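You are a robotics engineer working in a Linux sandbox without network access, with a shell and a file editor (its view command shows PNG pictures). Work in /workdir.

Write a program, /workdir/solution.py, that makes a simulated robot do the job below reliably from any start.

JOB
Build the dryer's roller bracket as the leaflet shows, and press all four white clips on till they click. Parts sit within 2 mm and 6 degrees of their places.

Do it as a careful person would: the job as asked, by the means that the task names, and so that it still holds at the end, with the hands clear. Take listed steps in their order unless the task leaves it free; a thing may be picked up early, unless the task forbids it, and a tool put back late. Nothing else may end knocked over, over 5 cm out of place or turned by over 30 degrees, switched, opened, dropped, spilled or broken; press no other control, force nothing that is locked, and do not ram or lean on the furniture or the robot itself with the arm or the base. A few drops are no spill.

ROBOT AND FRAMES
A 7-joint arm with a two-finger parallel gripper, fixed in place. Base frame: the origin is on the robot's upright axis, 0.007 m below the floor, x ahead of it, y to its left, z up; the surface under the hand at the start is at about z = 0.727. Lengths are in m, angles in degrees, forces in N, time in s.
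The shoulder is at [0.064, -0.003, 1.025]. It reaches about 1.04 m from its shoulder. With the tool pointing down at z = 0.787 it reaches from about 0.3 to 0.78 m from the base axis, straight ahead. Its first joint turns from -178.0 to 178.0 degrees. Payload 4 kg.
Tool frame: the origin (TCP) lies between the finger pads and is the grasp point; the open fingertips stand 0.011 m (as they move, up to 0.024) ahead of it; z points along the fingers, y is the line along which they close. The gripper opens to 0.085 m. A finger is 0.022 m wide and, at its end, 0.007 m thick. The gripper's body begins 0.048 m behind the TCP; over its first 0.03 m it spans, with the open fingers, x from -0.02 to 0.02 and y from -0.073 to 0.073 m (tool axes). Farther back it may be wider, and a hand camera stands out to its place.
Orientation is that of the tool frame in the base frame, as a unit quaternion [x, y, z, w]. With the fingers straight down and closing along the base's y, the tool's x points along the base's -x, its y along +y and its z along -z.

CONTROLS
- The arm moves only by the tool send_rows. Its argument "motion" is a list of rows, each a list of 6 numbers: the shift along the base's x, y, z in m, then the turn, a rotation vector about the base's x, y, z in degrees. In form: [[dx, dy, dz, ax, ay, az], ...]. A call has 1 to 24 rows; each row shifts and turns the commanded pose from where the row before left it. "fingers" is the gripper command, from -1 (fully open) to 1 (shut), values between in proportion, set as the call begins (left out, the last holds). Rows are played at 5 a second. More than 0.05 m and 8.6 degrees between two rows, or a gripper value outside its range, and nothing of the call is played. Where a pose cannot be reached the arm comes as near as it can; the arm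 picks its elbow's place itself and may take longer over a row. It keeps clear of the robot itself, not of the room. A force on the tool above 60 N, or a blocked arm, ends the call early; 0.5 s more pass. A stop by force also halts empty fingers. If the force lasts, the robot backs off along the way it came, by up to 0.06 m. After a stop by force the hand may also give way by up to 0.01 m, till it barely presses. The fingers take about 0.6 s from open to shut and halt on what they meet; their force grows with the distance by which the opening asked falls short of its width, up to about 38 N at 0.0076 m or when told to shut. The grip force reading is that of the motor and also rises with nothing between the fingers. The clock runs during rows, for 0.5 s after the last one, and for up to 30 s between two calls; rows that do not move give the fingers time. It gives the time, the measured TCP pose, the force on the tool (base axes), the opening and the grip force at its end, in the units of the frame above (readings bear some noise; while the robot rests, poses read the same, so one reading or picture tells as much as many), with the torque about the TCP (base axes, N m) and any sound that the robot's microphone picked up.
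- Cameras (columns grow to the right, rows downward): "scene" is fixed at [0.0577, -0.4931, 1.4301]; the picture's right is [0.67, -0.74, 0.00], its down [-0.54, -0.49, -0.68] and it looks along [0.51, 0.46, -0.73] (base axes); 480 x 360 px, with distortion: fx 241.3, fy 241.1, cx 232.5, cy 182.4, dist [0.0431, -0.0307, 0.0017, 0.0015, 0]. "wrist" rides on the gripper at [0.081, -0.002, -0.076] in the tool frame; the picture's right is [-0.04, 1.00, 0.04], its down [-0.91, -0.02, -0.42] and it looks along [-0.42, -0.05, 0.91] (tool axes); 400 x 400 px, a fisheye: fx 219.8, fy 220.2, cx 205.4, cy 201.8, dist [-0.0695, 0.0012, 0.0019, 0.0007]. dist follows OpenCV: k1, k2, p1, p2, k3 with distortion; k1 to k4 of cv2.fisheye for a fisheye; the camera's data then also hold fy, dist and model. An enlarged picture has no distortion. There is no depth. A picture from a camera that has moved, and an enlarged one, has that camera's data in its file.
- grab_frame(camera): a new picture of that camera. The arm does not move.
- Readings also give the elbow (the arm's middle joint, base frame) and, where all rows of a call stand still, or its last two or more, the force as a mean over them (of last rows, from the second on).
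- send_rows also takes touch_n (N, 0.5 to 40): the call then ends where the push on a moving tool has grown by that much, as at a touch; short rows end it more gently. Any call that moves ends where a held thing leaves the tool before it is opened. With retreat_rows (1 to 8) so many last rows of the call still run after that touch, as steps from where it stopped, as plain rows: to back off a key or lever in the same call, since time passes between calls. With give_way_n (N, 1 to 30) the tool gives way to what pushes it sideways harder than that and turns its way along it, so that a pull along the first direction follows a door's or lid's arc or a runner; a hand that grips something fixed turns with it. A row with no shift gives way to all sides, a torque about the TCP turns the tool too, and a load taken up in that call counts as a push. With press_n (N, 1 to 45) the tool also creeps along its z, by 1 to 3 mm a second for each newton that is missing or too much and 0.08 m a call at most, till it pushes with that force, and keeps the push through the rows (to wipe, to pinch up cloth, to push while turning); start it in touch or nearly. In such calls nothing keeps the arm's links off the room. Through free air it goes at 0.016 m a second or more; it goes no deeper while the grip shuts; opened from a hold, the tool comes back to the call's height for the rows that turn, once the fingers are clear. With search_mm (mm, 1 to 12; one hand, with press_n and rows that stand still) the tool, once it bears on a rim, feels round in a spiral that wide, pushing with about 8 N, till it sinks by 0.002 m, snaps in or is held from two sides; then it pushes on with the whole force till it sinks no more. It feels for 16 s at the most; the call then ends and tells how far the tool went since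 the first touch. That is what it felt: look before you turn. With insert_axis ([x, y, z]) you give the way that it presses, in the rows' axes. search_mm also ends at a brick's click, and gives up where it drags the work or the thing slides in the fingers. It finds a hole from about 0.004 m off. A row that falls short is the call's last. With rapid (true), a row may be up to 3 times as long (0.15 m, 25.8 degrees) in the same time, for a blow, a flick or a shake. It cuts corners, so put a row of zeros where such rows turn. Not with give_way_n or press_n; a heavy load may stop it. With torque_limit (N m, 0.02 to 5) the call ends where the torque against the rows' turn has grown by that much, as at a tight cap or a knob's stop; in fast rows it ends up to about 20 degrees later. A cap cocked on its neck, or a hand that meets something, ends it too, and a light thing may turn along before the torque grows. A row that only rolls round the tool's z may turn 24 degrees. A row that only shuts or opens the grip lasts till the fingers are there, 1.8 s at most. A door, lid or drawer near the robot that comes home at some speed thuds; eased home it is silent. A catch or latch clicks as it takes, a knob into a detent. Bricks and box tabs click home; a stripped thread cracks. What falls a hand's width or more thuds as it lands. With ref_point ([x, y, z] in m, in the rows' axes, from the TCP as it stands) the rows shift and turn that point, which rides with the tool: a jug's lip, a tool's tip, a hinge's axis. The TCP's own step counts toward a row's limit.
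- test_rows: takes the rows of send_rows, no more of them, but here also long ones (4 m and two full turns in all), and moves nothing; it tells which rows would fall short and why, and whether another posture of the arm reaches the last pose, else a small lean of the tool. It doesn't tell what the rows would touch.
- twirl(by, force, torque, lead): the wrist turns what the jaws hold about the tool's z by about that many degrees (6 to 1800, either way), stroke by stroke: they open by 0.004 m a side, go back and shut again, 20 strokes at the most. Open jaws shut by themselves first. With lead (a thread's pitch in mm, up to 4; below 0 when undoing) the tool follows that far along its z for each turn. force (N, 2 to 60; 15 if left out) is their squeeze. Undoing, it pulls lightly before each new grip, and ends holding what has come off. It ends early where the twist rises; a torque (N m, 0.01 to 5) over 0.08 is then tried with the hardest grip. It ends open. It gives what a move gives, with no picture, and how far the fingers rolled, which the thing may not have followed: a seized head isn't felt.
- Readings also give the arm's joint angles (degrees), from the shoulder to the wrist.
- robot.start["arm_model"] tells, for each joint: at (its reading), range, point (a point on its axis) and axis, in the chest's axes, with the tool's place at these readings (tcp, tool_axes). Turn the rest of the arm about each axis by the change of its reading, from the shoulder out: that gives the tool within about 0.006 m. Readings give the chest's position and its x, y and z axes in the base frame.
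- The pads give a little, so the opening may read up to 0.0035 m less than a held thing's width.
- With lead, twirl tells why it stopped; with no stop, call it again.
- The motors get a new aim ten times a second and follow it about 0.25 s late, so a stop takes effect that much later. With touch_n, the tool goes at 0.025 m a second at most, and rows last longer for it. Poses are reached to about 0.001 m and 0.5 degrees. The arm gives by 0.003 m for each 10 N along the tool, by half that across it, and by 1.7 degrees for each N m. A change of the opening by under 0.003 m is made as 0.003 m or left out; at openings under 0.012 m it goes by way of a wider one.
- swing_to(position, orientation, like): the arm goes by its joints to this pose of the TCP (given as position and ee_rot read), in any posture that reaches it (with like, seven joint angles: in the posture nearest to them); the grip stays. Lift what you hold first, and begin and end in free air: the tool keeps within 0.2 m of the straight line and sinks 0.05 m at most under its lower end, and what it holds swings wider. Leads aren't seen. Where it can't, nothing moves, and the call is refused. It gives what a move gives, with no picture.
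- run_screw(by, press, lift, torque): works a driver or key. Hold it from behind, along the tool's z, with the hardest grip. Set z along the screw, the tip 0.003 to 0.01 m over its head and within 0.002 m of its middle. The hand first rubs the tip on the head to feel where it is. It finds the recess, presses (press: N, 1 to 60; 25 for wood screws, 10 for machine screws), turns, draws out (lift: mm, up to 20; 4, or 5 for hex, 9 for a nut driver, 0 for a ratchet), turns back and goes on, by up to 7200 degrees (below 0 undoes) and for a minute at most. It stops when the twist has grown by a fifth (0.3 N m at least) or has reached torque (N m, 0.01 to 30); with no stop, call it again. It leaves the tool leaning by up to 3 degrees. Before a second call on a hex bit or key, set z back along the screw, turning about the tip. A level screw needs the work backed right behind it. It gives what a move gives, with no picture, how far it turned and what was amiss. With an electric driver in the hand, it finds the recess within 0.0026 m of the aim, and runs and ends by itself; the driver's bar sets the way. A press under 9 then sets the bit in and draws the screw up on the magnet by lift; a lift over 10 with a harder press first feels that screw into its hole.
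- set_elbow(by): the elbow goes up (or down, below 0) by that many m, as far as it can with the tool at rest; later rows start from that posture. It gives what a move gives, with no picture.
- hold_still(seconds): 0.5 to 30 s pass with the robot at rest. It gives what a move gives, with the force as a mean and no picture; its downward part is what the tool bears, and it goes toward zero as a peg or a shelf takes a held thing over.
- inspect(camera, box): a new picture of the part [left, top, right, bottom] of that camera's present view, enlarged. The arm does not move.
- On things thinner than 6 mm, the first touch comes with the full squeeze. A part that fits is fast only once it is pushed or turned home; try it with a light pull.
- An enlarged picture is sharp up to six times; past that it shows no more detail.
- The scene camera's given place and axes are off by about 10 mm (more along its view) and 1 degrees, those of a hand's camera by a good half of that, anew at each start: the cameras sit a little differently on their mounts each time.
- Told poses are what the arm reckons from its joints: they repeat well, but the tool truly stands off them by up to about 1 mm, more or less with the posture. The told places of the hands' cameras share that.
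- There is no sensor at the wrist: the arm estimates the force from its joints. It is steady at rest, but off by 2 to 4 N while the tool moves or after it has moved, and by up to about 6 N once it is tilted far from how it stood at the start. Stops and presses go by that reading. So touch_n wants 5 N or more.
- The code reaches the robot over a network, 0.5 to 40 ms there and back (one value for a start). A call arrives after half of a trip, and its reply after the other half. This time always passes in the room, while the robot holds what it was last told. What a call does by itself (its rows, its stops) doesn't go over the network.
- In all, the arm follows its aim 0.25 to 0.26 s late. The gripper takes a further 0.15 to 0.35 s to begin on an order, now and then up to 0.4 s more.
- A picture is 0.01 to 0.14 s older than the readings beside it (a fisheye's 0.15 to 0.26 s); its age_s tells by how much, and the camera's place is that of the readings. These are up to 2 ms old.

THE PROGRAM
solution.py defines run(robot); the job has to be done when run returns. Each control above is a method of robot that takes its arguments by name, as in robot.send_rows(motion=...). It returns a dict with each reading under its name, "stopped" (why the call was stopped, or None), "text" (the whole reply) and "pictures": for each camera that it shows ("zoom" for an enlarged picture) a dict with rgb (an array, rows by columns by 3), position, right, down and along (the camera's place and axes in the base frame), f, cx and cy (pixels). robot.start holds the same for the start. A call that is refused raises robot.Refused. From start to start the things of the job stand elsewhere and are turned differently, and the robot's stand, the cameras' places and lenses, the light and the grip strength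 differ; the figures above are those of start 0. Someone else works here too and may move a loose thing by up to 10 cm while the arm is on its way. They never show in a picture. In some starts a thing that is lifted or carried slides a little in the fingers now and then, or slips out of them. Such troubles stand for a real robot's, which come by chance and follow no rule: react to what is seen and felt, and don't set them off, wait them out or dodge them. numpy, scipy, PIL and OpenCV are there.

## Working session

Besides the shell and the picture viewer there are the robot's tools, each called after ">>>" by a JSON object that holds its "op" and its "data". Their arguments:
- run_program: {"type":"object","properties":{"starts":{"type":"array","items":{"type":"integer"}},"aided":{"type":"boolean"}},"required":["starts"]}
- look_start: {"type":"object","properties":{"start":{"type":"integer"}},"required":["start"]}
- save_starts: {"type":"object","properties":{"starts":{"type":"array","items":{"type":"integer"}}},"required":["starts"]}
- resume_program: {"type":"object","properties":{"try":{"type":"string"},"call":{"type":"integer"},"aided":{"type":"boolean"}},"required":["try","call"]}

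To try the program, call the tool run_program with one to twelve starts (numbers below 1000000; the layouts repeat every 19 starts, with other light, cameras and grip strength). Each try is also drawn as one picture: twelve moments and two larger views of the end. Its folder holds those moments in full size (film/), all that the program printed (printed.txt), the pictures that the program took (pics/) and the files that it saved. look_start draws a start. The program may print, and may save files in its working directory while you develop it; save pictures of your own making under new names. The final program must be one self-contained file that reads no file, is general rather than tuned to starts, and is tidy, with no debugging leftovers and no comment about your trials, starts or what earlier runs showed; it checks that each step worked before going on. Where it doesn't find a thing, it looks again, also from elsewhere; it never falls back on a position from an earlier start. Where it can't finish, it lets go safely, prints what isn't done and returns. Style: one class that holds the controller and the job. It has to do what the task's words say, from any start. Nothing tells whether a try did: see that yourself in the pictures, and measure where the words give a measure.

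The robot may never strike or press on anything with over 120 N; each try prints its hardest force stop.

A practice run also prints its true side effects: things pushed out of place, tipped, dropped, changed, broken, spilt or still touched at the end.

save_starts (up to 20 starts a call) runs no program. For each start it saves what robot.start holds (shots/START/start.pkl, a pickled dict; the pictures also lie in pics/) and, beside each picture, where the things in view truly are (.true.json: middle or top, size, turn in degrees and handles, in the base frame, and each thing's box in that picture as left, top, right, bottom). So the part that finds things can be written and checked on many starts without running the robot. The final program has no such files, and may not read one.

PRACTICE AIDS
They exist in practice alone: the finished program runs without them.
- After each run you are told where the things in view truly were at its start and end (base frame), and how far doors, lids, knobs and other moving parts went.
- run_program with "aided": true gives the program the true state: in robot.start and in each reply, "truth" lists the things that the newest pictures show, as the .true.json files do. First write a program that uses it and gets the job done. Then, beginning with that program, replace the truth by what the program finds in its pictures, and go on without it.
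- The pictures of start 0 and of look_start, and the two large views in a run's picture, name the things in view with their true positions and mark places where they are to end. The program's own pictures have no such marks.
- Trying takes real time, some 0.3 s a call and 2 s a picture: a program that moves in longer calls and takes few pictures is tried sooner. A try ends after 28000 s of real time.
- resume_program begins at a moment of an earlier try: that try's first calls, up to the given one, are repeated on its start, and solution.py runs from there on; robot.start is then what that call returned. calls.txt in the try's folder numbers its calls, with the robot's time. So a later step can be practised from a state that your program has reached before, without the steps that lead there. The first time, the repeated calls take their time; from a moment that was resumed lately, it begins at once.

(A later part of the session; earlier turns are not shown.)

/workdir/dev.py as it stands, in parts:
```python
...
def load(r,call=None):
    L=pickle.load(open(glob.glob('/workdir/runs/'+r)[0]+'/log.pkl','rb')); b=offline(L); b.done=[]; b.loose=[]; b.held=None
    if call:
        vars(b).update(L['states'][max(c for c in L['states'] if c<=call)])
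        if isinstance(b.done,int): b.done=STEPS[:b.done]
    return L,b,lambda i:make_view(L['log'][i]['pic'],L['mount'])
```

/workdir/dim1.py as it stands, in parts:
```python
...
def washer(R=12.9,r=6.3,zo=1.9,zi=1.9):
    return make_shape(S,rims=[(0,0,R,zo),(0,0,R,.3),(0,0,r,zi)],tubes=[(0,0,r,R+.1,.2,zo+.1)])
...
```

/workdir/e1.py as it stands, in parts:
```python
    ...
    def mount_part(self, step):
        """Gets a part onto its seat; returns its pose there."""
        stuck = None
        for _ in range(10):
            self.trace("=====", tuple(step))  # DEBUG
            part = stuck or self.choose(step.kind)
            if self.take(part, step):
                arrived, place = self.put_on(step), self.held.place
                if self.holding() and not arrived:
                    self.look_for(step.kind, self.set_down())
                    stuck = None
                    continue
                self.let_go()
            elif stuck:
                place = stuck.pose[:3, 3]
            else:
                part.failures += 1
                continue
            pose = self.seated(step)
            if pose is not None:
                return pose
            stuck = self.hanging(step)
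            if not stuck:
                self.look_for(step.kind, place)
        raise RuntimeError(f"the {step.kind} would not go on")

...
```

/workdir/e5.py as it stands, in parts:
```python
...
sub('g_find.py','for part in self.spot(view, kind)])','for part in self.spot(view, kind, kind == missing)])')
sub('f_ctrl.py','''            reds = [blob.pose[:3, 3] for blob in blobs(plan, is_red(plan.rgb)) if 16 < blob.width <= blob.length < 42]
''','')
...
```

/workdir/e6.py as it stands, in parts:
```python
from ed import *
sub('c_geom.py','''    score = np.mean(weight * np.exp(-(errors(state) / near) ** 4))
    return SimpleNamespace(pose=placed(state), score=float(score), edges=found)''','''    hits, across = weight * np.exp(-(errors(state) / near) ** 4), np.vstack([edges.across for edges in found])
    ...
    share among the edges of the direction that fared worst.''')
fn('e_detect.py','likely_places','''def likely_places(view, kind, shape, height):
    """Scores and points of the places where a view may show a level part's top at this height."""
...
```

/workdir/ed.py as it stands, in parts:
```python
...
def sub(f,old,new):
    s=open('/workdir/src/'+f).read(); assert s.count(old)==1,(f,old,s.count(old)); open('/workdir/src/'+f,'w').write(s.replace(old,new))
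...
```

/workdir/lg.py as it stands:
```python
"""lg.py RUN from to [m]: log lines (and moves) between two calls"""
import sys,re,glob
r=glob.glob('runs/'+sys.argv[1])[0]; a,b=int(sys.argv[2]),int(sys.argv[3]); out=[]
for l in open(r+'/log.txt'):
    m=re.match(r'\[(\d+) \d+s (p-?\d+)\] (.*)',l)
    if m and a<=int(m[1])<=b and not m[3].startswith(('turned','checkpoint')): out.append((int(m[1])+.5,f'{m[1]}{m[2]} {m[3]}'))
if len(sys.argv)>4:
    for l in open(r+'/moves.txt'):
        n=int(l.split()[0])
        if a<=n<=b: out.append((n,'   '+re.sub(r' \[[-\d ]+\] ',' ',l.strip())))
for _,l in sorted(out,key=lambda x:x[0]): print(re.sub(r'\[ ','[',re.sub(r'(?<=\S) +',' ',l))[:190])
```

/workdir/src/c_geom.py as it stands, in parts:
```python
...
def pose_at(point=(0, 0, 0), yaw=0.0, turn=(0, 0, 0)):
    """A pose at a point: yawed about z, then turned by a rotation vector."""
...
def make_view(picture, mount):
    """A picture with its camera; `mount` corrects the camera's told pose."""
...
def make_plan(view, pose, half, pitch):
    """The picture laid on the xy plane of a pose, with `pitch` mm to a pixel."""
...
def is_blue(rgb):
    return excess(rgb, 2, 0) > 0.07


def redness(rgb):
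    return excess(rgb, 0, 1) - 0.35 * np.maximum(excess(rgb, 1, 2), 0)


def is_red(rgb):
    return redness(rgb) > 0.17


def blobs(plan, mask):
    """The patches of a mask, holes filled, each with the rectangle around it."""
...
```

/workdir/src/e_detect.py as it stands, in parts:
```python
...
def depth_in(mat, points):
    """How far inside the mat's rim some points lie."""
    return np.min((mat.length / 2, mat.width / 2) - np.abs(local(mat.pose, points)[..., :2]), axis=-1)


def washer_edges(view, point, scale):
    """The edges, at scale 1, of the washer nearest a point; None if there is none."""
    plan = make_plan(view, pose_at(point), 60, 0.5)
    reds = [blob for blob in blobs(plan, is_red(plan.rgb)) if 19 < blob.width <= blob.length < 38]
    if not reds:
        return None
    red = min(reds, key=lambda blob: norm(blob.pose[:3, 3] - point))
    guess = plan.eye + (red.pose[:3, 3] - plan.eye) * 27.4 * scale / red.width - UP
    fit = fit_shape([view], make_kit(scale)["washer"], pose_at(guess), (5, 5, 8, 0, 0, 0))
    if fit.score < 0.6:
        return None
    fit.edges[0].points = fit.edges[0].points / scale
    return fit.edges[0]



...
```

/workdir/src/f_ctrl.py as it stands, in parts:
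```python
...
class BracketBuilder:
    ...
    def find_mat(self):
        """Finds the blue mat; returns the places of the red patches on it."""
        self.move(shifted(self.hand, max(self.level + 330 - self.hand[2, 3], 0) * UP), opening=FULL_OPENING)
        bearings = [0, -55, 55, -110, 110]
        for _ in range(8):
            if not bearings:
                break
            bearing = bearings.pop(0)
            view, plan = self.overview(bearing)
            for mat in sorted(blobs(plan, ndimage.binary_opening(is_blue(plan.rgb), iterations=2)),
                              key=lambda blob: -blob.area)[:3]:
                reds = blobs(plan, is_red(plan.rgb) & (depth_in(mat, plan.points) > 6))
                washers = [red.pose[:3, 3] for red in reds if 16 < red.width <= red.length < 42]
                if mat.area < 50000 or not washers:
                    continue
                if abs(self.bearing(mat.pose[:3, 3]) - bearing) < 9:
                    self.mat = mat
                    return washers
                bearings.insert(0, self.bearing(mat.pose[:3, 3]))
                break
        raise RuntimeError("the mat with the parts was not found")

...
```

>>> {"op": "run_program", "data": {"starts": [16,231,212,234,257,256,204,247]}}

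```text
start 16: the program ran to its end; ended at 852 s after 532 calls; force stops 0; side effects: none; picture: runs/021_start16/film.png
truly, at the start (base frame, m): dryer roller bracket middle [0.728, 0.058, 0.765], turned -108.0 degrees; bronze bushing middle [0.442, 0.307, 0.727], turned 18.0 degrees; red fiber washer middle [0.611, 0.266, 0.743], turned -83.0 degrees; black drum roller middle [0.651, 0.483, 0.731], turned -123.0 degrees; red fiber washer middle [0.617, 0.328, 0.743], turned -98.0 degrees; bronze bushing middle [0.434, -0.078, 0.727], turned -111.0 degrees; red fiber washer middle [0.569, -0.121, 0.743], turned -77.0 degrees; black drum roller middle [0.622, -0.277, 0.743], turned -40.0 degrees; red fiber washer middle [0.563, -0.182, 0.743], turned 92.0 degrees; bronze bushing middle [0.647, 0.218, 0.738], turned 6.0 degrees; idler arm middle [0.602, 0.057, 0.757], turned 82.0 degrees; red fiber washer middle [0.604, 0.201, 0.743], turned -74.0 degrees; yellow idler pulley middle [0.562, -0.069, 0.742], turned -74.0 degrees; white retaining clip middle [0.679, 0.317, 0.743], turned -99.0 degrees; white retaining clip middle [0.627, -0.186, 0.743], turned -106.0 degrees; white retaining clip middle [0.62, 0.388, 0.743], turned -104.0 degrees
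truly, at the end (base frame, m): dryer roller bracket middle [0.729, 0.058, 0.765], turned -108.0 degrees; black drum roller middle [0.764, 0.166, 0.775], turned -156.0 degrees; red fiber washer middle [0.765, 0.166, 0.787], turned -51.0 degrees; black drum roller middle [0.693, -0.05, 0.776], turned 31.0 degrees; red fiber washer middle [0.694, -0.05, 0.787], turned 103.0 degrees; idler arm middle [0.718, 0.059, 0.78], turned -108.0 degrees; yellow idler pulley middle [0.713, 0.043, 0.778], turned -47.0 degrees; white retaining clip middle [0.716, 0.042, 0.791], turned -109.0 degrees; white retaining clip middle [0.768, 0.165, 0.792], turned -109.0 degrees; white retaining clip middle [0.697, -0.05, 0.792], turned -107.0 degrees; white retaining clip middle [0.737, 0.107, 0.77], turned -108.0 degrees; dryer parts board middle [0.696, 0.062, 0.734], turned -96.0 degrees
built 850

start 231: the program ran to its end; ended at 870 s after 549 calls; force stops 0; side effects: none; picture: runs/021_start231/film.png
truly, at the start (base frame, m): dryer roller bracket middle [0.676, 0.222, 0.765], turned -96.0 degrees; bronze bushing middle [0.386, 0.39, 0.724], turned -74.0 degrees; red fiber washer middle [0.478, 0.432, 0.741], turned -99.0 degrees; black drum roller middle [0.384, 0.565, 0.729], turned 4.0 degrees; red fiber washer middle [0.473, 0.497, 0.741], turned -76.0 degrees; bronze bushing middle [0.479, -0.006, 0.73], turned -75.0 degrees; red fiber washer middle [0.521, 0.013, 0.741], turned 71.0 degrees; black drum roller middle [0.617, -0.109, 0.741], turned -36.0 degrees; red fiber washer middle [0.527, -0.05, 0.741], turned 66.0 degrees; bronze bushing middle [0.516, 0.646, 0.724], turned 46.0 degrees; idler arm middle [0.525, 0.228, 0.756], turned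 -84.0 degrees; red fiber washer middle [0.486, 0.361, 0.741], turned -61.0 degrees; yellow idler pulley middle [0.437, 0.254, 0.728], turned 16.0 degrees; white retaining clip middle [0.542, 0.5, 0.741], turned -95.0 degrees; white retaining clip middle [0.597, -0.04, 0.741], turned -77.0 degrees; white retaining clip middle [0.463, 0.562, 0.741], turned -80.0 degrees
truly, at the end (base frame, m): dryer roller bracket middle [0.677, 0.222, 0.765], turned -96.0 degrees; black drum roller middle [0.69, 0.343, 0.777], turned -17.0 degrees; red fiber washer middle [0.664, 0.101, 0.789], turned -113.0 degrees; red fiber washer middle [0.69, 0.343, 0.789], turned 97.0 degrees; black drum roller middle [0.664, 0.1, 0.777], turned -12.0 degrees; idler arm middle [0.664, 0.22, 0.781], turned -97.0 degrees; yellow idler pulley middle [0.662, 0.203, 0.78], turned 25.0 degrees; white retaining clip middle [0.666, 0.203, 0.794], turned -96.0 degrees; white retaining clip middle [0.694, 0.343, 0.794], turned -97.0 degrees; white retaining clip middle [0.669, 0.278, 0.771], turned 24.0 degrees; white retaining clip middle [0.667, 0.101, 0.794], turned -95.0 degrees; dryer parts board middle [0.615, 0.235, 0.732], turned -84.0 degrees
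built 867

start 212: the program ran to its end; ended at 887 s after 556 calls; force stops 0; side effects: none; picture: runs/021_start212/film.png
truly, at the start (base frame, m): dryer roller bracket middle [0.676, 0.222, 0.765], turned -96.0 degrees; bronze bushing middle [0.386, 0.39, 0.724], turned -74.0 degrees; red fiber washer middle [0.478, 0.432, 0.741], turned -99.0 degrees; black drum roller middle [0.384, 0.565, 0.729], turned 4.0 degrees; red fiber washer middle [0.473, 0.497, 0.741], turned -76.0 degrees; bronze bushing middle [0.479, -0.006, 0.73], turned -75.0 degrees; red fiber washer middle [0.521, 0.013, 0.741], turned 71.0 degrees; black drum roller middle [0.617, -0.109, 0.741], turned -36.0 degrees; red fiber washer middle [0.527, -0.05, 0.741], turned 66.0 degrees; bronze bushing middle [0.516, 0.646, 0.724], turned 46.0 degrees; idler arm middle [0.525, 0.228, 0.756], turned -84.0 degrees; red fiber washer middle [0.486, 0.361, 0.741], turned -61.0 degrees; yellow idler pulley middle [0.437, 0.254, 0.728], turned 16.0 degrees; white retaining clip middle [0.542, 0.5, 0.741], turned -95.0 degrees; white retaining clip middle [0.597, -0.04, 0.741], turned -77.0 degrees; white retaining clip middle [0.463, 0.562, 0.741], turned -80.0 degrees
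truly, at the end (base frame, m): dryer roller bracket middle [0.677, 0.222, 0.765], turned -96.0 degrees; black drum roller middle [0.69, 0.343, 0.777], turned -11.0 degrees; red fiber washer middle [0.69, 0.343, 0.789], turned -97.0 degrees; red fiber washer middle [0.664, 0.101, 0.789], turned 82.0 degrees; black drum roller middle [0.664, 0.1, 0.777], turned -12.0 degrees; idler arm middle [0.664, 0.22, 0.781], turned -97.0 degrees; yellow idler pulley middle [0.662, 0.203, 0.78], turned 25.0 degrees; white retaining clip middle [0.666, 0.203, 0.794], turned -96.0 degrees; white retaining clip middle [0.694, 0.343, 0.794], turned -96.0 degrees; white retaining clip middle [0.667, 0.1, 0.794], turned -96.0 degrees; white retaining clip middle [0.674, 0.275, 0.771], turned -96.0 degrees; dryer parts board middle [0.615, 0.235, 0.732], turned -84.0 degrees
built 884

start 234: the program ran to its end; ended at 842 s after 527 calls; force stops 0; side effects: none; picture: runs/021_start234/film.png
truly, at the start (base frame, m): dryer roller bracket middle [0.721, 0.011, 0.759], turned -104.0 degrees; bronze bushing middle [0.454, 0.225, 0.718], turned -8.0 degrees; red fiber washer middle [0.544, 0.234, 0.736], turned 72.0 degrees; black drum roller middle [0.617, 0.384, 0.735], turned -101.0 degrees; red fiber washer middle [0.541, 0.298, 0.736], turned 89.0 degrees; bronze bushing middle [0.474, 0.011, 0.718], turned 4.0 degrees; red fiber washer middle [0.565, -0.186, 0.736], turned 100.0 degrees; black drum roller middle [0.617, -0.34, 0.735], turned -98.0 degrees; red fiber washer middle [0.568, -0.249, 0.736], turned -79.0 degrees; idler arm middle [0.568, 0.038, 0.75], turned 96.0 degrees; red fiber washer middle [0.548, 0.163, 0.736], turned -79.0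 degrees; yellow idler pulley middle [0.533, -0.083, 0.734], turned -30.0 degrees; white retaining clip middle [0.61, 0.298, 0.735], turned -69.0 degrees; white retaining clip middle [0.635, -0.243, 0.735], turned -84.0 degrees; white retaining clip middle [0.535, 0.364, 0.735], turned -87.0 degrees; white retaining clip middle [0.567, -0.316, 0.735], turned -89.0 degrees
truly, at the end (base frame, m): dryer roller bracket middle [0.722, 0.011, 0.759], turned -104.0 degrees; red fiber washer middle [0.751, 0.129, 0.783], turned 60.0 degrees; black drum roller middle [0.75, 0.129, 0.771], turned -115.0 degrees; black drum roller middle [0.693, -0.107, 0.771], turned -51.0 degrees; idler arm middle [0.709, 0.01, 0.775], turned -104.0 degrees; red fiber washer middle [0.693, -0.107, 0.783], turned -107.0 degrees; yellow idler pulley middle [0.704, -0.006, 0.774], turned -13.0 degrees; white retaining clip middle [0.708, -0.007, 0.787], turned -103.0 degrees; white retaining clip middle [0.754, 0.128, 0.788], turned -102.0 degrees; white retaining clip middle [0.691, -0.11, 0.788], turned 140.0 degrees; white retaining clip middle [0.721, 0.068, 0.765], turned 17.0 degrees; dryer parts board middle [0.669, 0.029, 0.726], turned -87.0 degrees
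built 840

start 257: the program ran to its end; ended at 873 s after 544 calls; force stops 0; side effects: none; picture: runs/021_start257/film.png
truly, at the start (base frame, m): dryer roller bracket middle [0.709, 0.061, 0.771], turned -98.0 degrees; bronze bushing middle [0.485, 0.183, 0.731], turned 146.0 degrees; red fiber washer middle [0.557, 0.233, 0.748], turned 61.0 degrees; black drum roller middle [0.611, 0.392, 0.748], turned -169.0 degrees; red fiber washer middle [0.557, 0.296, 0.748], turned 72.0 degrees; bronze bushing middle [0.576, -0.096, 0.743], turned 146.0 degrees; red fiber washer middle [0.566, -0.171, 0.748], turned 93.0 degrees; black drum roller middle [0.487, -0.251, 0.736], turned 152.0 degrees; red fiber washer middle [0.566, -0.235, 0.748], turned -97.0 degrees; bronze bushing middle [0.628, 0.161, 0.743], turned -77.0 degrees; idler arm middle [0.569, 0.008, 0.762], turned 88.0 degrees; red fiber washer middle [0.559, 0.166, 0.748], turned -96.0 degrees; yellow idler pulley middle [0.473, -0.094, 0.735], turned -61.0 degrees; white retaining clip middle [0.623, 0.293, 0.748], turned -114.0 degrees; white retaining clip middle [0.632, -0.23, 0.748], turned -73.0 degrees; white retaining clip middle [0.552, 0.359, 0.748], turned -111.0 degrees
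truly, at the end (base frame, m): dryer roller bracket middle [0.71, 0.061, 0.771], turned -98.0 degrees; black drum roller middle [0.725, 0.177, 0.782], turned -177.0 degrees; red fiber washer middle [0.694, -0.056, 0.794], turned 99.0 degrees; black drum roller middle [0.694, -0.056, 0.782], turned 174.0 degrees; idler arm middle [0.697, 0.059, 0.786], turned -98.0 degrees; red fiber washer middle [0.726, 0.177, 0.794], turned -87.0 degrees; yellow idler pulley middle [0.695, 0.042, 0.785], turned -38.0 degrees; white retaining clip middle [0.698, 0.042, 0.798], turned -98.0 degrees; white retaining clip middle [0.729, 0.176, 0.799], turned -98.0 degrees; white retaining clip middle [0.703, 0.109, 0.776], turned 142.0 degrees; white retaining clip middle [0.697, -0.056, 0.799], turned -98.0 degrees; dryer parts board middle [0.672, 0.033, 0.739], turned -89.0 degrees
built 871

start 256: the program ran to its end; ended at 62 s after 33 calls; force stops 0; side effects: none; picture: runs/021_start256/film.png
truly, at the start (base frame, m): dryer roller bracket middle [0.472, -0.516, 0.764], turned -123.0 degrees; bronze bushing middle [0.519, -0.152, 0.726], turned -141.0 degrees; red fiber washer middle [0.528, -0.275, 0.742], turned 32.0 degrees; black drum roller middle [0.582, -0.086, 0.731], turned 151.0 degrees; red fiber washer middle [0.572, -0.234, 0.742], turned -115.0 degrees; bronze bushing middle [0.248, -0.362, 0.726], turned 131.0 degrees; red fiber washer middle [0.244, -0.545, 0.742], turned -168.0 degrees; black drum roller middle [0.185, -0.668, 0.742], turned -69.0 degrees; red fiber washer middle [0.199, -0.586, 0.742], turned -133.0 degrees; bronze bushing middle [0.699, -0.136, 0.726], turned 29.0 degrees; idler arm middle [0.403, -0.425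, 0.756], turned -137.0 degrees; red fiber washer middle [0.481, -0.32, 0.742], turned 62.0 degrees; yellow idler pulley middle [0.3, -0.478, 0.741], turned -169.0 degrees; white retaining clip middle [0.613, -0.282, 0.742], turned -144.0 degrees; white retaining clip middle [0.247, -0.628, 0.742], turned -118.0 degrees; white retaining clip middle [0.615, -0.188, 0.742], turned -128.0 degrees
truly, at the end (base frame, m): dryer roller bracket middle [0.472, -0.516, 0.764], turned -123.0 degrees; bronze bushing middle [0.519, -0.152, 0.726], turned -141.0 degrees; red fiber washer middle [0.528, -0.275, 0.742], turned 32.0 degrees; black drum roller middle [0.582, -0.086, 0.731], turned 151.0 degrees; red fiber washer middle [0.572, -0.234, 0.742], turned -115.0 degrees; bronze bushing middle [0.248, -0.362, 0.726], turned 131.0 degrees; red fiber washer middle [0.244, -0.545, 0.742], turned -168.0 degrees; black drum roller middle [0.185, -0.668, 0.742], turned -69.0 degrees; red fiber washer middle [0.199, -0.586, 0.742], turned -133.0 degrees; bronze bushing middle [0.699, -0.136, 0.726], turned 29.0 degrees; idler arm middle [0.403, -0.425, 0.756], turned -137.0 degrees; red fiber washer middle [0.481, -0.32, 0.742], turned 62.0 degrees; yellow idler pulley middle [0.3, -0.478, 0.741], turned -169.0 degrees; white retaining clip middle [0.613, -0.282, 0.742], turned -144.0 degrees; white retaining clip middle [0.247, -0.628, 0.742], turned -118.0 degrees; white retaining clip middle [0.615, -0.188, 0.742], turned -128.0 degrees
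0 RuntimeError('the camera could not be calibrated')

start 204: the program ran to its end; ended at 33 s after 15 calls; force stops 0; side effects: none; picture: runs/021_start204/film.png
truly, at the start (base frame, m): dryer roller bracket middle [0.7, 0.144, 0.755], turned -80.0 degrees; bronze bushing middle [0.349, 0.271, 0.717], turned 109.0 degrees; red fiber washer middle [0.53, 0.317, 0.733], turned 98.0 degrees; black drum roller middle [0.529, 0.523, 0.721], turned 54.0 degrees; red fiber washer middle [0.523, 0.377, 0.733], turned -82.0 degrees; bronze bushing middle [0.629, 0.104, 0.728], turned -2.0 degrees; red fiber washer middle [0.572, -0.074, 0.733], turned 89.0 degrees; black drum roller middle [0.657, -0.221, 0.733], turned 127.0 degrees; red fiber washer middle [0.579, -0.136, 0.733], turned 86.0 degrees; bronze bushing middle [0.465, 0.451, 0.717], turned 158.0 degrees; idler arm middle [0.574, 0.125, 0.747], turned -84.0 degrees; red fiber washer middle [0.536, 0.251, 0.733], turned -80.0 degrees; yellow idler pulley middle [0.477, -0.003, 0.721], turned -46.0 degrees; white retaining clip middle [0.587, 0.38, 0.733], turned -95.0 degrees; white retaining clip middle [0.642, -0.126, 0.733], turned -100.0 degrees; white retaining clip middle [0.513, 0.437, 0.733], turned -83.0 degrees
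truly, at the end (base frame, m): dryer roller bracket middle [0.7, 0.144, 0.755], turned -80.0 degrees; bronze bushing middle [0.349, 0.271, 0.717], turned 109.0 degrees; black drum roller middle [0.529, 0.523, 0.721], turned 54.0 degrees; bronze bushing middle [0.629, 0.104, 0.728], turned -2.0 degrees; red fiber washer middle [0.572, -0.074, 0.733], turned 89.0 degrees; black drum roller middle [0.657, -0.221, 0.733], turned 127.0 degrees; red fiber washer middle [0.579, -0.136, 0.733], turned 86.0 degrees; idler arm middle [0.574, 0.125, 0.747], turned -84.0 degrees; yellow idler pulley middle [0.477, -0.003, 0.721], turned -46.0 degrees; white retaining clip middle [0.642, -0.126, 0.733], turned -100.0 degrees; white retaining clip middle [0.582, -0.198, 0.733], turned -97.0 degrees
0 Refused('it found no way there; nothing moved')

start 247: the program ran to its end; ended at 860 s after 533 calls; force stops 0; side effects: none; picture: runs/021_start247/film.png
truly, at the start (base frame, m): dryer roller bracket middle [0.695, 0.145, 0.773], turned -92.0 degrees; bronze bushing middle [0.458, 0.371, 0.733], turned -18.0 degrees; red fiber washer middle [0.535, 0.36, 0.75], turned 86.0 degrees; black drum roller middle [0.457, 0.5, 0.738], turned -71.0 degrees; red fiber washer middle [0.534, 0.426, 0.75], turned -88.0 degrees; bronze bushing middle [0.576, 0.04, 0.745], turned -29.0 degrees; red fiber washer middle [0.543, -0.048, 0.75], turned 85.0 degrees; black drum roller middle [0.6, -0.198, 0.75], turned -72.0 degrees; red fiber washer middle [0.543, -0.112, 0.75], turned 94.0 degrees; bronze bushing middle [0.594, 0.478, 0.745], turned 43.0 degrees; idler arm middle [0.547, 0.15, 0.765], turned 103.0 degrees; red fiber washer middle [0.536,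 0.292, 0.75], turned -72.0 degrees; yellow idler pulley middle [0.466, 0.237, 0.737], turned 70.0 degrees; white retaining clip middle [0.601, 0.425, 0.75], turned -73.0 degrees; white retaining clip middle [0.61, -0.106, 0.75], turned -82.0 degrees; white retaining clip middle [0.529, 0.491, 0.75], turned -83.0 degrees
truly, at the end (base frame, m): dryer roller bracket middle [0.695, 0.146, 0.773], turned -92.0 degrees; black drum roller middle [0.699, 0.264, 0.785], turned -73.0 degrees; red fiber washer middle [0.699, 0.265, 0.796], turned -104.0 degrees; red fiber washer middle [0.691, 0.027, 0.796], turned 85.0 degrees; black drum roller middle [0.691, 0.026, 0.785], turned -14.0 degrees; idler arm middle [0.683, 0.143, 0.789], turned -92.0 degrees; yellow idler pulley middle [0.682, 0.127, 0.788], turned 53.0 degrees; white retaining clip middle [0.686, 0.127, 0.801], turned -92.0 degrees; white retaining clip middle [0.703, 0.265, 0.802], turned -92.0 degrees; white retaining clip middle [0.683, 0.194, 0.779], turned 148.0 degrees; white retaining clip middle [0.694, 0.026, 0.802], turned -91.0 degrees; dryer parts board middle [0.651, 0.159, 0.741], turned -89.0 degrees
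built 857
```

```bash
cd /workdir && python3 summ.py '021_*' 8; python3 lg.py 021_start256 0 40 m | cut -c1-150; python3 lg.py 021_start204 0 40 m | cut -c1-150; cat pv.py dev.py
```

```text
## 021_start16 snaps [30, 24, 30, 21] 
  142/p48 SLID arm 0.79 [0.15 -0.33 0.57] [0.1 0.2 -0. ] 
  363/p110 plan 16.69 15.2 gap 8 lean 5.0 slack 167.75 
  374/p113 held clip 0.73 [0.91 -0.26 -0.01] [0. 0. 1.] 
  493/p137 plan 23.64 22.18 gap 8 lean 0.0 slack 44.3
## 021_start204 snaps []
## 021_start212 snaps [36, 34, 34, 36] 
  52/p22 hover bushing 0.05 [0.03 0.02 2.46] miss 0.01 
  52/p22  bushing first shaft AGAIN 
  54/p23 examine bushing NONE 
  56/p24  bushing first shaft AGAIN 
  62/p26 plan 138.68 0.0 gap 8 lean 26.0 slack 15.67 
  74/p29 held bushing 0.49 [0.53 0.41 0. ] [0. 0. 0.] 
  74/p29 SLID bushing 0.91 [-0.26 0.53 -4.75] [-0. -0.1 -0. ] 
  116/p40 plan 13.0 5.62 gap 8 lean 20.0 slack 447.89
## 021_start231 snaps [28, 32, 35, 32] 
  90/p32 held bushing 0.84 [0.95 0.06 -0.01] [0. 0. 0.] 
  90/p32 SLID bushing 0.87 [-0.17 0.24 -1.31] [1. 0.4 -0. ] 
  104/p36 hover bushing 0.11 [-0. 0. -1.13] miss 0.08 
  104/p36  bushing pivot AGAIN 
  106/p37 examine bushing NONE 
  108/p38  bushing pivot AGAIN 
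  154/p53 held arm 0.18 [-0.03 0.25 0. ] [-0. 0.5 -0.4] 
  154/p53 SLID arm 0.84 [0.42 -0.19 -6.44] [-0.1 -1.3 1. ]
## 021_start234 snaps [20, 28, 18, 27] 
  145/p48 SLID arm 0.79 [-0.26 -0.06 -0.35] [0.1 -0.1 -0.1] 
  300/p92 SLID pulley 0.8 [1.48 -0.37 2.1 ] [-0. -0.5 -0. ] 
  406/p119 plan 49.27 38.05 gap 8 lean 20.0 slack 191.91 
  417/p122 held clip 0.41 [-0.58 0.14 -0. ] [-0. -0. 6.6] 
  448/p128 plan 64.82 64.13 gap 8 lean 0.0 slack 136.19 
  488/p137 plan 51.05 50.89 gap 8 lean 0.0 slack 113.41
## 021_start247 snaps [24, 24, 26, 21] 
  144/p49 SLID arm 0.78 [0.63 0.36 0.41] [0.2 -0.1 0.1] 
  202/p65 feel 1.0 [-0.44 0.23 1.58] [1.0, 1.1, -0.5] 
  203/p65 feel 2.0 [-0.14 -0.07 0.78] [-1.1, 2.2, 1.5] 
  302/p93 held pulley 0.45 [-0.24 0.29 0. ] [0. 0. 0.] 
  302/p93 SLID pulley 0.76 [1.12 0.27 1.66] [0.2 -0.4 -0. ] 
  410/p120 plan 28.88 28.17 gap 8 lean 5.0 slack 251.72 
  450/p129 plan 23.66 22.63 gap 8 lean 0.0 slack 53.92
## 021_start256 snaps [] 
  RuntimeError: the camera could not be calibrated
## 021_start257 snaps [22, 23, 25, 19] 
  142/p48 SLID arm 0.85 [0.24 0. 0.07] [-0.1 -0.2 -0.2] 
  200/p64 held washer 0.78 [-1.24 0.6 0.02] [0. 0. 0.] 
  200/p64 SLID washer 0.81 [-0.71 0.48 0.72] [-0.9 -0.1 0.1] 
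  301/p90  pulley stud AGAIN 
  422/p122 plan 42.12 41.21 gap 8 lean 0.0 slack 152.27 
  464/p131 plan 27.72 25.94 gap 8 lean 0.0 slack 129.58 
  507/p140 plan 18.63 16.92 gap 8 lean 0.0 slack 103.91 
  MV 298 withdraw<close_on<ta stopped in row 6: the held thing left the tool; the comman
   1 find_mat<build 2 [0. 0. 34.1] {'fingers': -1.0} [494.8 -225.4 1065.3] F [1.0, -1.2, 1.4] op 85.1 0.1 [-6 27 37 72 -16 86 -139]
   2 swing<overview<find_mat<buil 0 [568.5 5.6 1076.2] F [1.1, 0.2, 0.3] op 85.1 0.0 [-7 15 -10 86 3 61 -3]
   3 swing<overview<find_mat<buil 3 [0. 0. 0.] [568.5 5.5 1076.2] F [1.1, 0.2, 0.3] op 85.1 0.1 [-7 15 -9 86 3 61 -3]
   5 swing<overview<find_mat<buil 0 [355.8 -414.3 1075.9] F [0.5, -0.1, 1.6] op 85.1 0.0 [-64 15 -13 86 5 61 -4]
   6 swing<overview<find_mat<buil 3 [0. 0. 0.] [356.3 -413.9 1075.9] F [0.6, -0.1, 1.6] op 85.1 0.0 [-64 15 -13 86 5 61 -4]
   8 calibrate<<genexpr><build 12 [89.41 128.32 -180.9 ] [445.9 -285.7 895.3] F [1.1, -0.1, 1.4] op 85.1 0.1 [-48 33 -18 92 12 56 -10]
   10 calibrate<<genexpr><build 8 [30.81 -29.86 -78.54] [476.1 -315.8 816.6] F [1.6, -0.6, 1.1] op 85.1 0.0 [-46 44 -15 88 14 50 -10]
   12 swing<calibrate<<genexpr><bu 0 [477.3 -315.3 821.7] F [1.4, -0.7, 0.6] op 85.1 0.0 [-35 42 3 88 -3 50 -97]
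   13 swing<calibrate<<genexpr><bu 3 [0. 0. 0.] [477.3 -315.3 821.7] F [1.4, -0.7, 0.5] op 85.1 0.0 [-35 42 3 88 -3 50 -97]
   15 swing<calibrate<<genexpr><bu 0 [480.7 -320.2 824.1] F [1.1, -1.5, 0.9] op 85.1 0.1 [-37 43 1 87 -1 50 102]
   16 swing<calibrate<<genexpr><bu 3 [0. 0. 0.] [480.7 -320.2 824. ] F [1.1, -1.5, 0.9] op 85.1 0.1 [-37 43 1 87 -1 50 102]
   18 swing<calibrate<<genexpr><bu 0 [416. -273.4 824. ] F [0.2, -0.9, 0.8] op 85.1 0.0 [-45 36 -10 103 9 42 -6]
   19 swing<calibrate<<genexpr><bu 3 [0. 0. 0.] [416. -273.5 824. ] F [0.3, -0.9, 0.8] op 85.1 0.1 [-45 36 -10 103 9 42 -6]
   21 calibrate<<genexpr><build 8 [76.41 19.76 -0.13] [492.4 -253.4 824.2] F [0.5, -0.5, 1.1] op 85.1 0.0 [-36 40 -9 93 8 48 -13]
   23 calibrate<<genexpr><build 9 [-71.32 -96.42 0.9 ] [421.1 -349.5 825. ] F [1.4, -0.3, 2.3] op 85.1 0.0 [-50 41 -10 92 10 48 0]
   25 calibrate<<genexpr><build 9 [25.85 55.52 -0.53] [446.7 -294.6 824. ] F [0.7, -0.2, 1.5] op 85.1 0.0 [-36 31 2 126 14 -5 -13]
   27 calibrate<<genexpr><build 11 [55.07 -40.76 1.37] [501.9 -334.6 825.5] F [1.9, -0.1, 1.0] op 85.1 0.1 [-40 59 -8 54 6 85 -3]
28p10 calibration [-0.79 -4.2 -7.98 -0.34 0.68 -0.74 480.9 -319.78 744.77 0.93] 5 0.14
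   29 calibrate<<genexpr><build 15 [-274.11 -155.02 69.39] [228.2 -489.9 894.9] F [1.3, -1.1, 0.4] op 85.1 0.1 [-71 36 1 84 -1 60 1]
   31 calibrate<<genexpr><build 7 [-39.57 -39.71 -0. ] [188.6 -529.8 894.3] F [0.9, -0.7, -0.7] op 85.1 0.1 [-76 39 1 78 -1 62 1]
   33 finish<<module> 3 [0. 0. 60.] [188.4 -529.6 954.9] F [1.9, -0.4, 0.8] op 85.1 0.1 [-76 36 2 73 -1 71 1]
   1 find_mat<build 2 [0. 0. 23.9] {'fingers': -1.0} [459.5 290. 1064.8] F [1.6, -0.5, 0.6] op 85.1 0.1 [29 26 -11 70 5 85 140]
   2 swing<overview<find_mat<buil 0 [565.6 2.3 1079.9] F [1.1, -0.7, 2.6] op 85.1 0.1 [-9 14 -12 86 4 61 -4]
   3 swing<overview<find_mat<buil 3 [0. 0. 0.] [565.6 2.4 1079.8] F [1.1, -0.8, 2.6] op 85.1 0.0 [-9 14 -12 86 4 61 -4]
   5 swing<overview<find_mat<buil 0 [351.1 -413.6 1079.9] F [2.6, -1.4, 4.1] op 85.1 0.1 [-65 14 -13 87 4 61 -4]
   6 swing<overview<find_mat<buil 3 [0. 0. 0.] [351.5 -413.2 1080. ] F [2.9, -1.5, 4.0] op 85.1 0.0 [-65 14 -13 87 4 61 -4]
   8 swing<overview<find_mat<buil 0 [348.3 415.6 1079.5] F [0.0, -2.6, 1.8] op 85.1 0.0 [47 15 -11 86 4 62 -4]
   9 swing<overview<find_mat<buil 3 [0. 0. 0.] [348.4 415.5 1079.8] F [0.0, -2.6, 1.7] op 85.1 0.0 [47 15 -11 86 4 62 -4]
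   11 swing<overview<find_mat<buil 0 [-111.4 -476.2 1080.2] F [2.4, 0.3, 0.7] op 85.1 0.0 [-108 14 2 87 -1 62 0]
   12 swing<overview<find_mat<buil 3 [0. 0. 0.] [-111.3 -476. 1080.3] F [2.3, 0.3, 0.5] op 85.1 0.1 [-108 14 2 87 -1 62 0]
   14 finish<<module> 2 [0. 0. 0.] [-111.3 -476. 1080.2] F [2.4, 0.3, 0.7] op 85.1 0.0 [-108 14 2 87 -1 62 0]
"""pv.py cols size RUN:idx,idx ... : raw pictures by log index"""
import sys,glob,cv2,numpy as np
from dev import grid
ims=[]
for a in sys.argv[3:]:
    r,ix=a.split(':'); fs=sorted(f for f in glob.glob(glob.glob('runs/'+r)[0]+'/pics/*.png') if '/000_' not in f)
    for i in eval('['+ix+']'):
        im=cv2.resize(cv2.imread(fs[i]),(int(sys.argv[2]),)*2,interpolation=cv2.INTER_AREA); cv2.putText(im,f'{r[-3:]}:{i}',(3,14),0,.5,(0,0,255),1); ims.append(im)
c=int(sys.argv[1]); ims+=[ims[0]*0]*(-len(ims)%c); cv2.imwrite('v/m.png',np.vstack([np.hstack(ims[k:k+c]) for k in range(0,len(ims),c)]))
import pickle,glob,sys,os,time,json
import numpy as np,cv2
np.set_printoptions(precision=2,suppress=True,linewidth=200)
exec(compile(''.join(open(f).read() for f in sorted(glob.glob('/workdir/src/[a-y]_*.py'))),'/workdir/solution.py','exec'))
def draw(view,items,sz=600,text=''):
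    k=sz/view.rgb.shape[1]; im=cv2.resize(view.rgb[...,::-1],(sz,sz),interpolation=cv2.INTER_CUBIC).copy()
    for shape,pose in items:
        p,_=outline(view,shape,pose)
        for u in project(view,carry(pose,p)): cv2.circle(im,tuple(np.round(((u+.5)*k-.5)*16).astype(int).tolist()),14,(255,0,255),-1,cv2.LINE_AA,4)
    cv2.putText(im,text,(4,14),0,.5,(0,0,0),3); cv2.putText(im,text,(4,14),0,.5,(255,255,255),1)
    return im
def grid(ims,cols,out='/workdir/v/m.png'):
    ims=list(ims)
    while len(ims)%cols: ims.append(ims[0]*0)
    cv2.imwrite(out,np.vstack([np.hstack(ims[i:i+cols]) for i in range(0,len(ims),cols)]))
def offline(L):
    b=BracketBuilder.__new__(BracketBuilder); b.scale=L['scale']; b.kit=make_kit(b.scale); b.mat=L['mat']; b.mount=L['mount']; b.bracket=L.get('bracket'); b.trace=lambda *a:print(*a); b.mark=lambda *a:None
    return b
def load(r,call=None):
    L=pickle.load(open(glob.glob('/workdir/runs/'+r)[0]+'/log.pkl','rb')); b=offline(L); b.done=[]; b.loose=[]; b.held=None
    if call:
        vars(b).update(L['states'][max(c for c in L['states'] if c<=call)])
        if isinstance(b.done,int): b.done=STEPS[:b.done]
    return L,b,lambda i:make_view(L['log'][i]['pic'],L['mount'])
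```

```bash
cd /workdir && python3 pv.py 5 300 021_start256:1,2,3,4,5,6,7,8,9,10,11,12 021_start204:0,1,2
```

```text
(no output)
```

View /workdir/v/m.png

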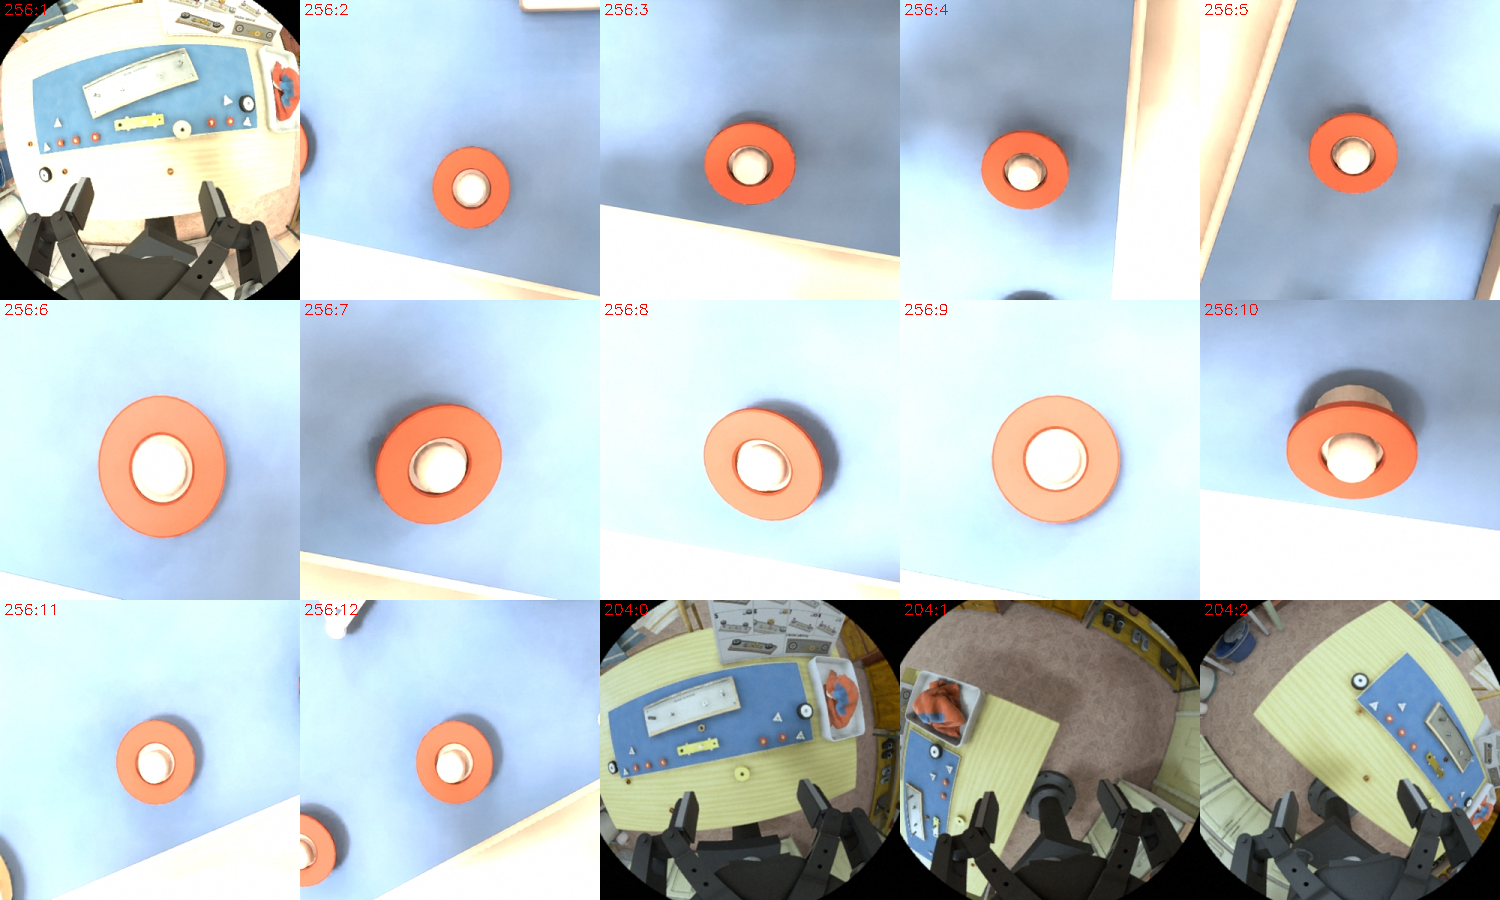

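```bash
cd /workdir && cat > e9.py <<'EOF'
from ed import *
sub('c_geom.py','''def is_red(rgb):
    return redness(rgb) > 0.17


''','')
sub('e_detect.py','''def washer_edges(view, point, scale):''','''def red_patches(plan, within):
    """The reddest patches in a part of a plan that are about as large as a washer."""
    red = redness(plan.rgb) * (within & plan.valid)
    level = max(0.6 * ndimage.gaussian_filter(red, 2.5 / plan.pitch).max(), 0.04)
    return [blob for blob in blobs(plan, red > level) if 16 < blob.width <= blob.length < 42]


def washer_edges(view, point, scale):''')
sub('e_detect.py','''[blob for blob in blobs(plan, is_red(plan.rgb)) if 19 < blob.width <= blob.length < 38]''','red_patches(plan, True)')
sub('f_ctrl.py','''                reds = blobs(plan, is_red(plan.rgb) & (depth_in(mat, plan.points) > 6))
                washers = [red.pose[:3, 3] for red in reds if 16 < red.width <= red.length < 42]
''','''                washers = [red.pose[:3, 3] for red in red_patches(plan, depth_in(mat, plan.points) > 6)]
''')
sub('f_ctrl.py','[0, -55, 55, -110, 110]','[0, -55, 55, 100, 25, -25, -100]')
sub('f_ctrl.py','for _ in range(8):\n            if not bearings','for _ in range(10):\n            if not bearings')
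EOF
python3 e9.py; cat > t_red.py <<'EOF'
from dev import *
for r in sorted(glob.glob('runs/021_*')+glob.glob('runs/016_*')+glob.glob('runs/014_*')):
    L=pickle.load(open(r+'/log.pkl','rb')); out=[]
    for i,e in enumerate(L['log'][:16]):
        v=make_view(e['pic'],np.eye(4))
        if v.fisheye is not None:
            plan=make_plan(v,pose_at((*v.pose[:2,3],735)),640,2.)
            m=max(blobs(plan, ndimage.binary_opening(is_blue(plan.rgb), iterations=2)),key=lambda b:b.area,default=None)
            if m: out.append('W%d:%s'%(m.area/1000,[round(p.width) for p in red_patches(plan,depth_in(m,plan.points)>6)]))
        elif e['tag']=='calibrate':
            d=v.pose[:3,2]; p=v.pose[:3,3]+d*(743-v.pose[2,3])/d[2]
            out.append('y' if washer_edges(v,p,.97) is not None else 'N')
    print(r[5:],*out)
EOF
python3 t_red.py
```

```text
014_start0 W194:[26, 26, 28, 26, 27] W197:[28, 26, 28, 26, 27] N y y y N N N y y
014_start13 W176:[29, 28, 26, 26, 24] W178:[28, 26, 28, 27, 26] N y y y N N N y y
014_start5 W183:[28, 28, 26, 26, 26] W182:[26, 26, 28, 29, 26] N y y y N N N y y
014_start8 W189:[26, 28, 26, 27, 27] N y y y N N y y y
016_start12 W200:[26, 26, 26, 26, 26] N y y y N N y y y
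016_start14 W181:[24, 24, 24, 24, 24] W182:[24, 24, 24, 24, 22] N y y y N y N y y
016_start15 W218:[28, 28, 26, 28, 26] N y y y N y N y y
016_start16 W137:[26, 28, 26, 26, 26] y y y y N N y y y
016_start17 W201:[26, 27, 26, 26, 27] W202:[28, 26, 26, 28, 28] N y y y N N N y y
016_start18 W199:[26, 26, 26, 27, 26] N y y y N y N y y
021_start16 W137:[26, 26, 28, 26, 26] y y y y N N y y y
021_start204 W183:[24, 24, 22, 22, 20] W82:[22, 22] W177:[18, 25, 24, 24] W3:[]
021_start212 W154:[29, 28, 28, 28, 26] W173:[28, 30, 29, 28, 28] N y y y N N N y y
021_start231 W150:[26, 26, 26, 24, 22] W170:[26, 26, 26, 24, 25] N y y y y y N y y
021_start234 W147:[28, 28, 26, 28, 26] N y y y N y N y y
021_start247 W216:[26, 28, 28, 24, 24] W217:[28, 28, 28, 28, 29] N y y y N N N y y
021_start256 W119:[22, 21, 24, 24, 24] W187:[24, 24, 24, 24, 24] N y y y N N N y y N N
021_start257 W206:[28, 26, 26, 26, 26] N y y y N N N y y
```

```bash
cd /workdir && sed -i 's|d=v.pose\[:3,2\];|d=v.pose[:3,:3]@np.r_[(np.array(v.rgb.shape[1::-1])/2-v.centre)/v.focal,1];|' t_red.py && python3 t_red.py | sed 's/W.*\]//' | paste - - -; python3 - <<'EOF'
import pickle
L=pickle.load(open('/workdir/runs/021_start256/log.pkl','rb'))
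for i in (2,3,6): print({k:v for k,v in L['log'][i]['pic'].items() if k!='rgb'}, L['log'][i]['pic']['rgb'].shape)
EOF
```

```text
014_start0  y y y y y y y y y	014_start13  y y y y y y y y y	014_start5  y y y y y y y y y
014_start8  y y y y y y y y y	016_start12  y y y y y y y y y	016_start14  y y y y y y y y y
016_start15  y y y y y y y y y	016_start16  y y y y y y y y y	016_start17  y y y y y y y y y
016_start18  y y y y y y y y y	021_start16  y y y y y y y y y	021_start204 
021_start212  y y y y y y y y y	021_start231  y y y y y y y y y	021_start234  y y y y y y y y y
021_start247  y y y y y y y y y	021_start256  y y y y y y y y y y y	021_start257  y y y y y y y y y
{'position': array([ 0.5064, -0.3371,  0.9738]), 'right': array([-5.811e-01, -8.138e-01, -7.000e-04]), 'down': array([-0.7131,  0.5089,  0.4823]), 'along': array([-0.3922,  0.2807, -0.876 ]), 'f': 911.4, 'cx': 227.9, 'cy': 579.3, 'age_s': 0.203} (400, 400, 3)
{'position': array([ 0.5369, -0.3675,  0.895 ]), 'right': array([-0.5813, -0.8137, -0.    ]), 'down': array([-0.7127,  0.5091,  0.4826]), 'along': array([-0.3926,  0.2806, -0.8759]), 'f': 838.7, 'cx': 236.1, 'cy': 241.4, 'age_s': 0.198} (400, 400, 3)
{'position': array([ 0.4774, -0.3242,  0.9026]), 'right': array([-0.5694, -0.822 , -0.0012]), 'down': array([-0.72  ,  0.4981,  0.4833]), 'along': array([-0.3966,  0.2761, -0.8755]), 'f': 972.2, 'cx': 252.2, 'cy': 715.0, 'age_s': 0.205} (400, 400, 3)
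```

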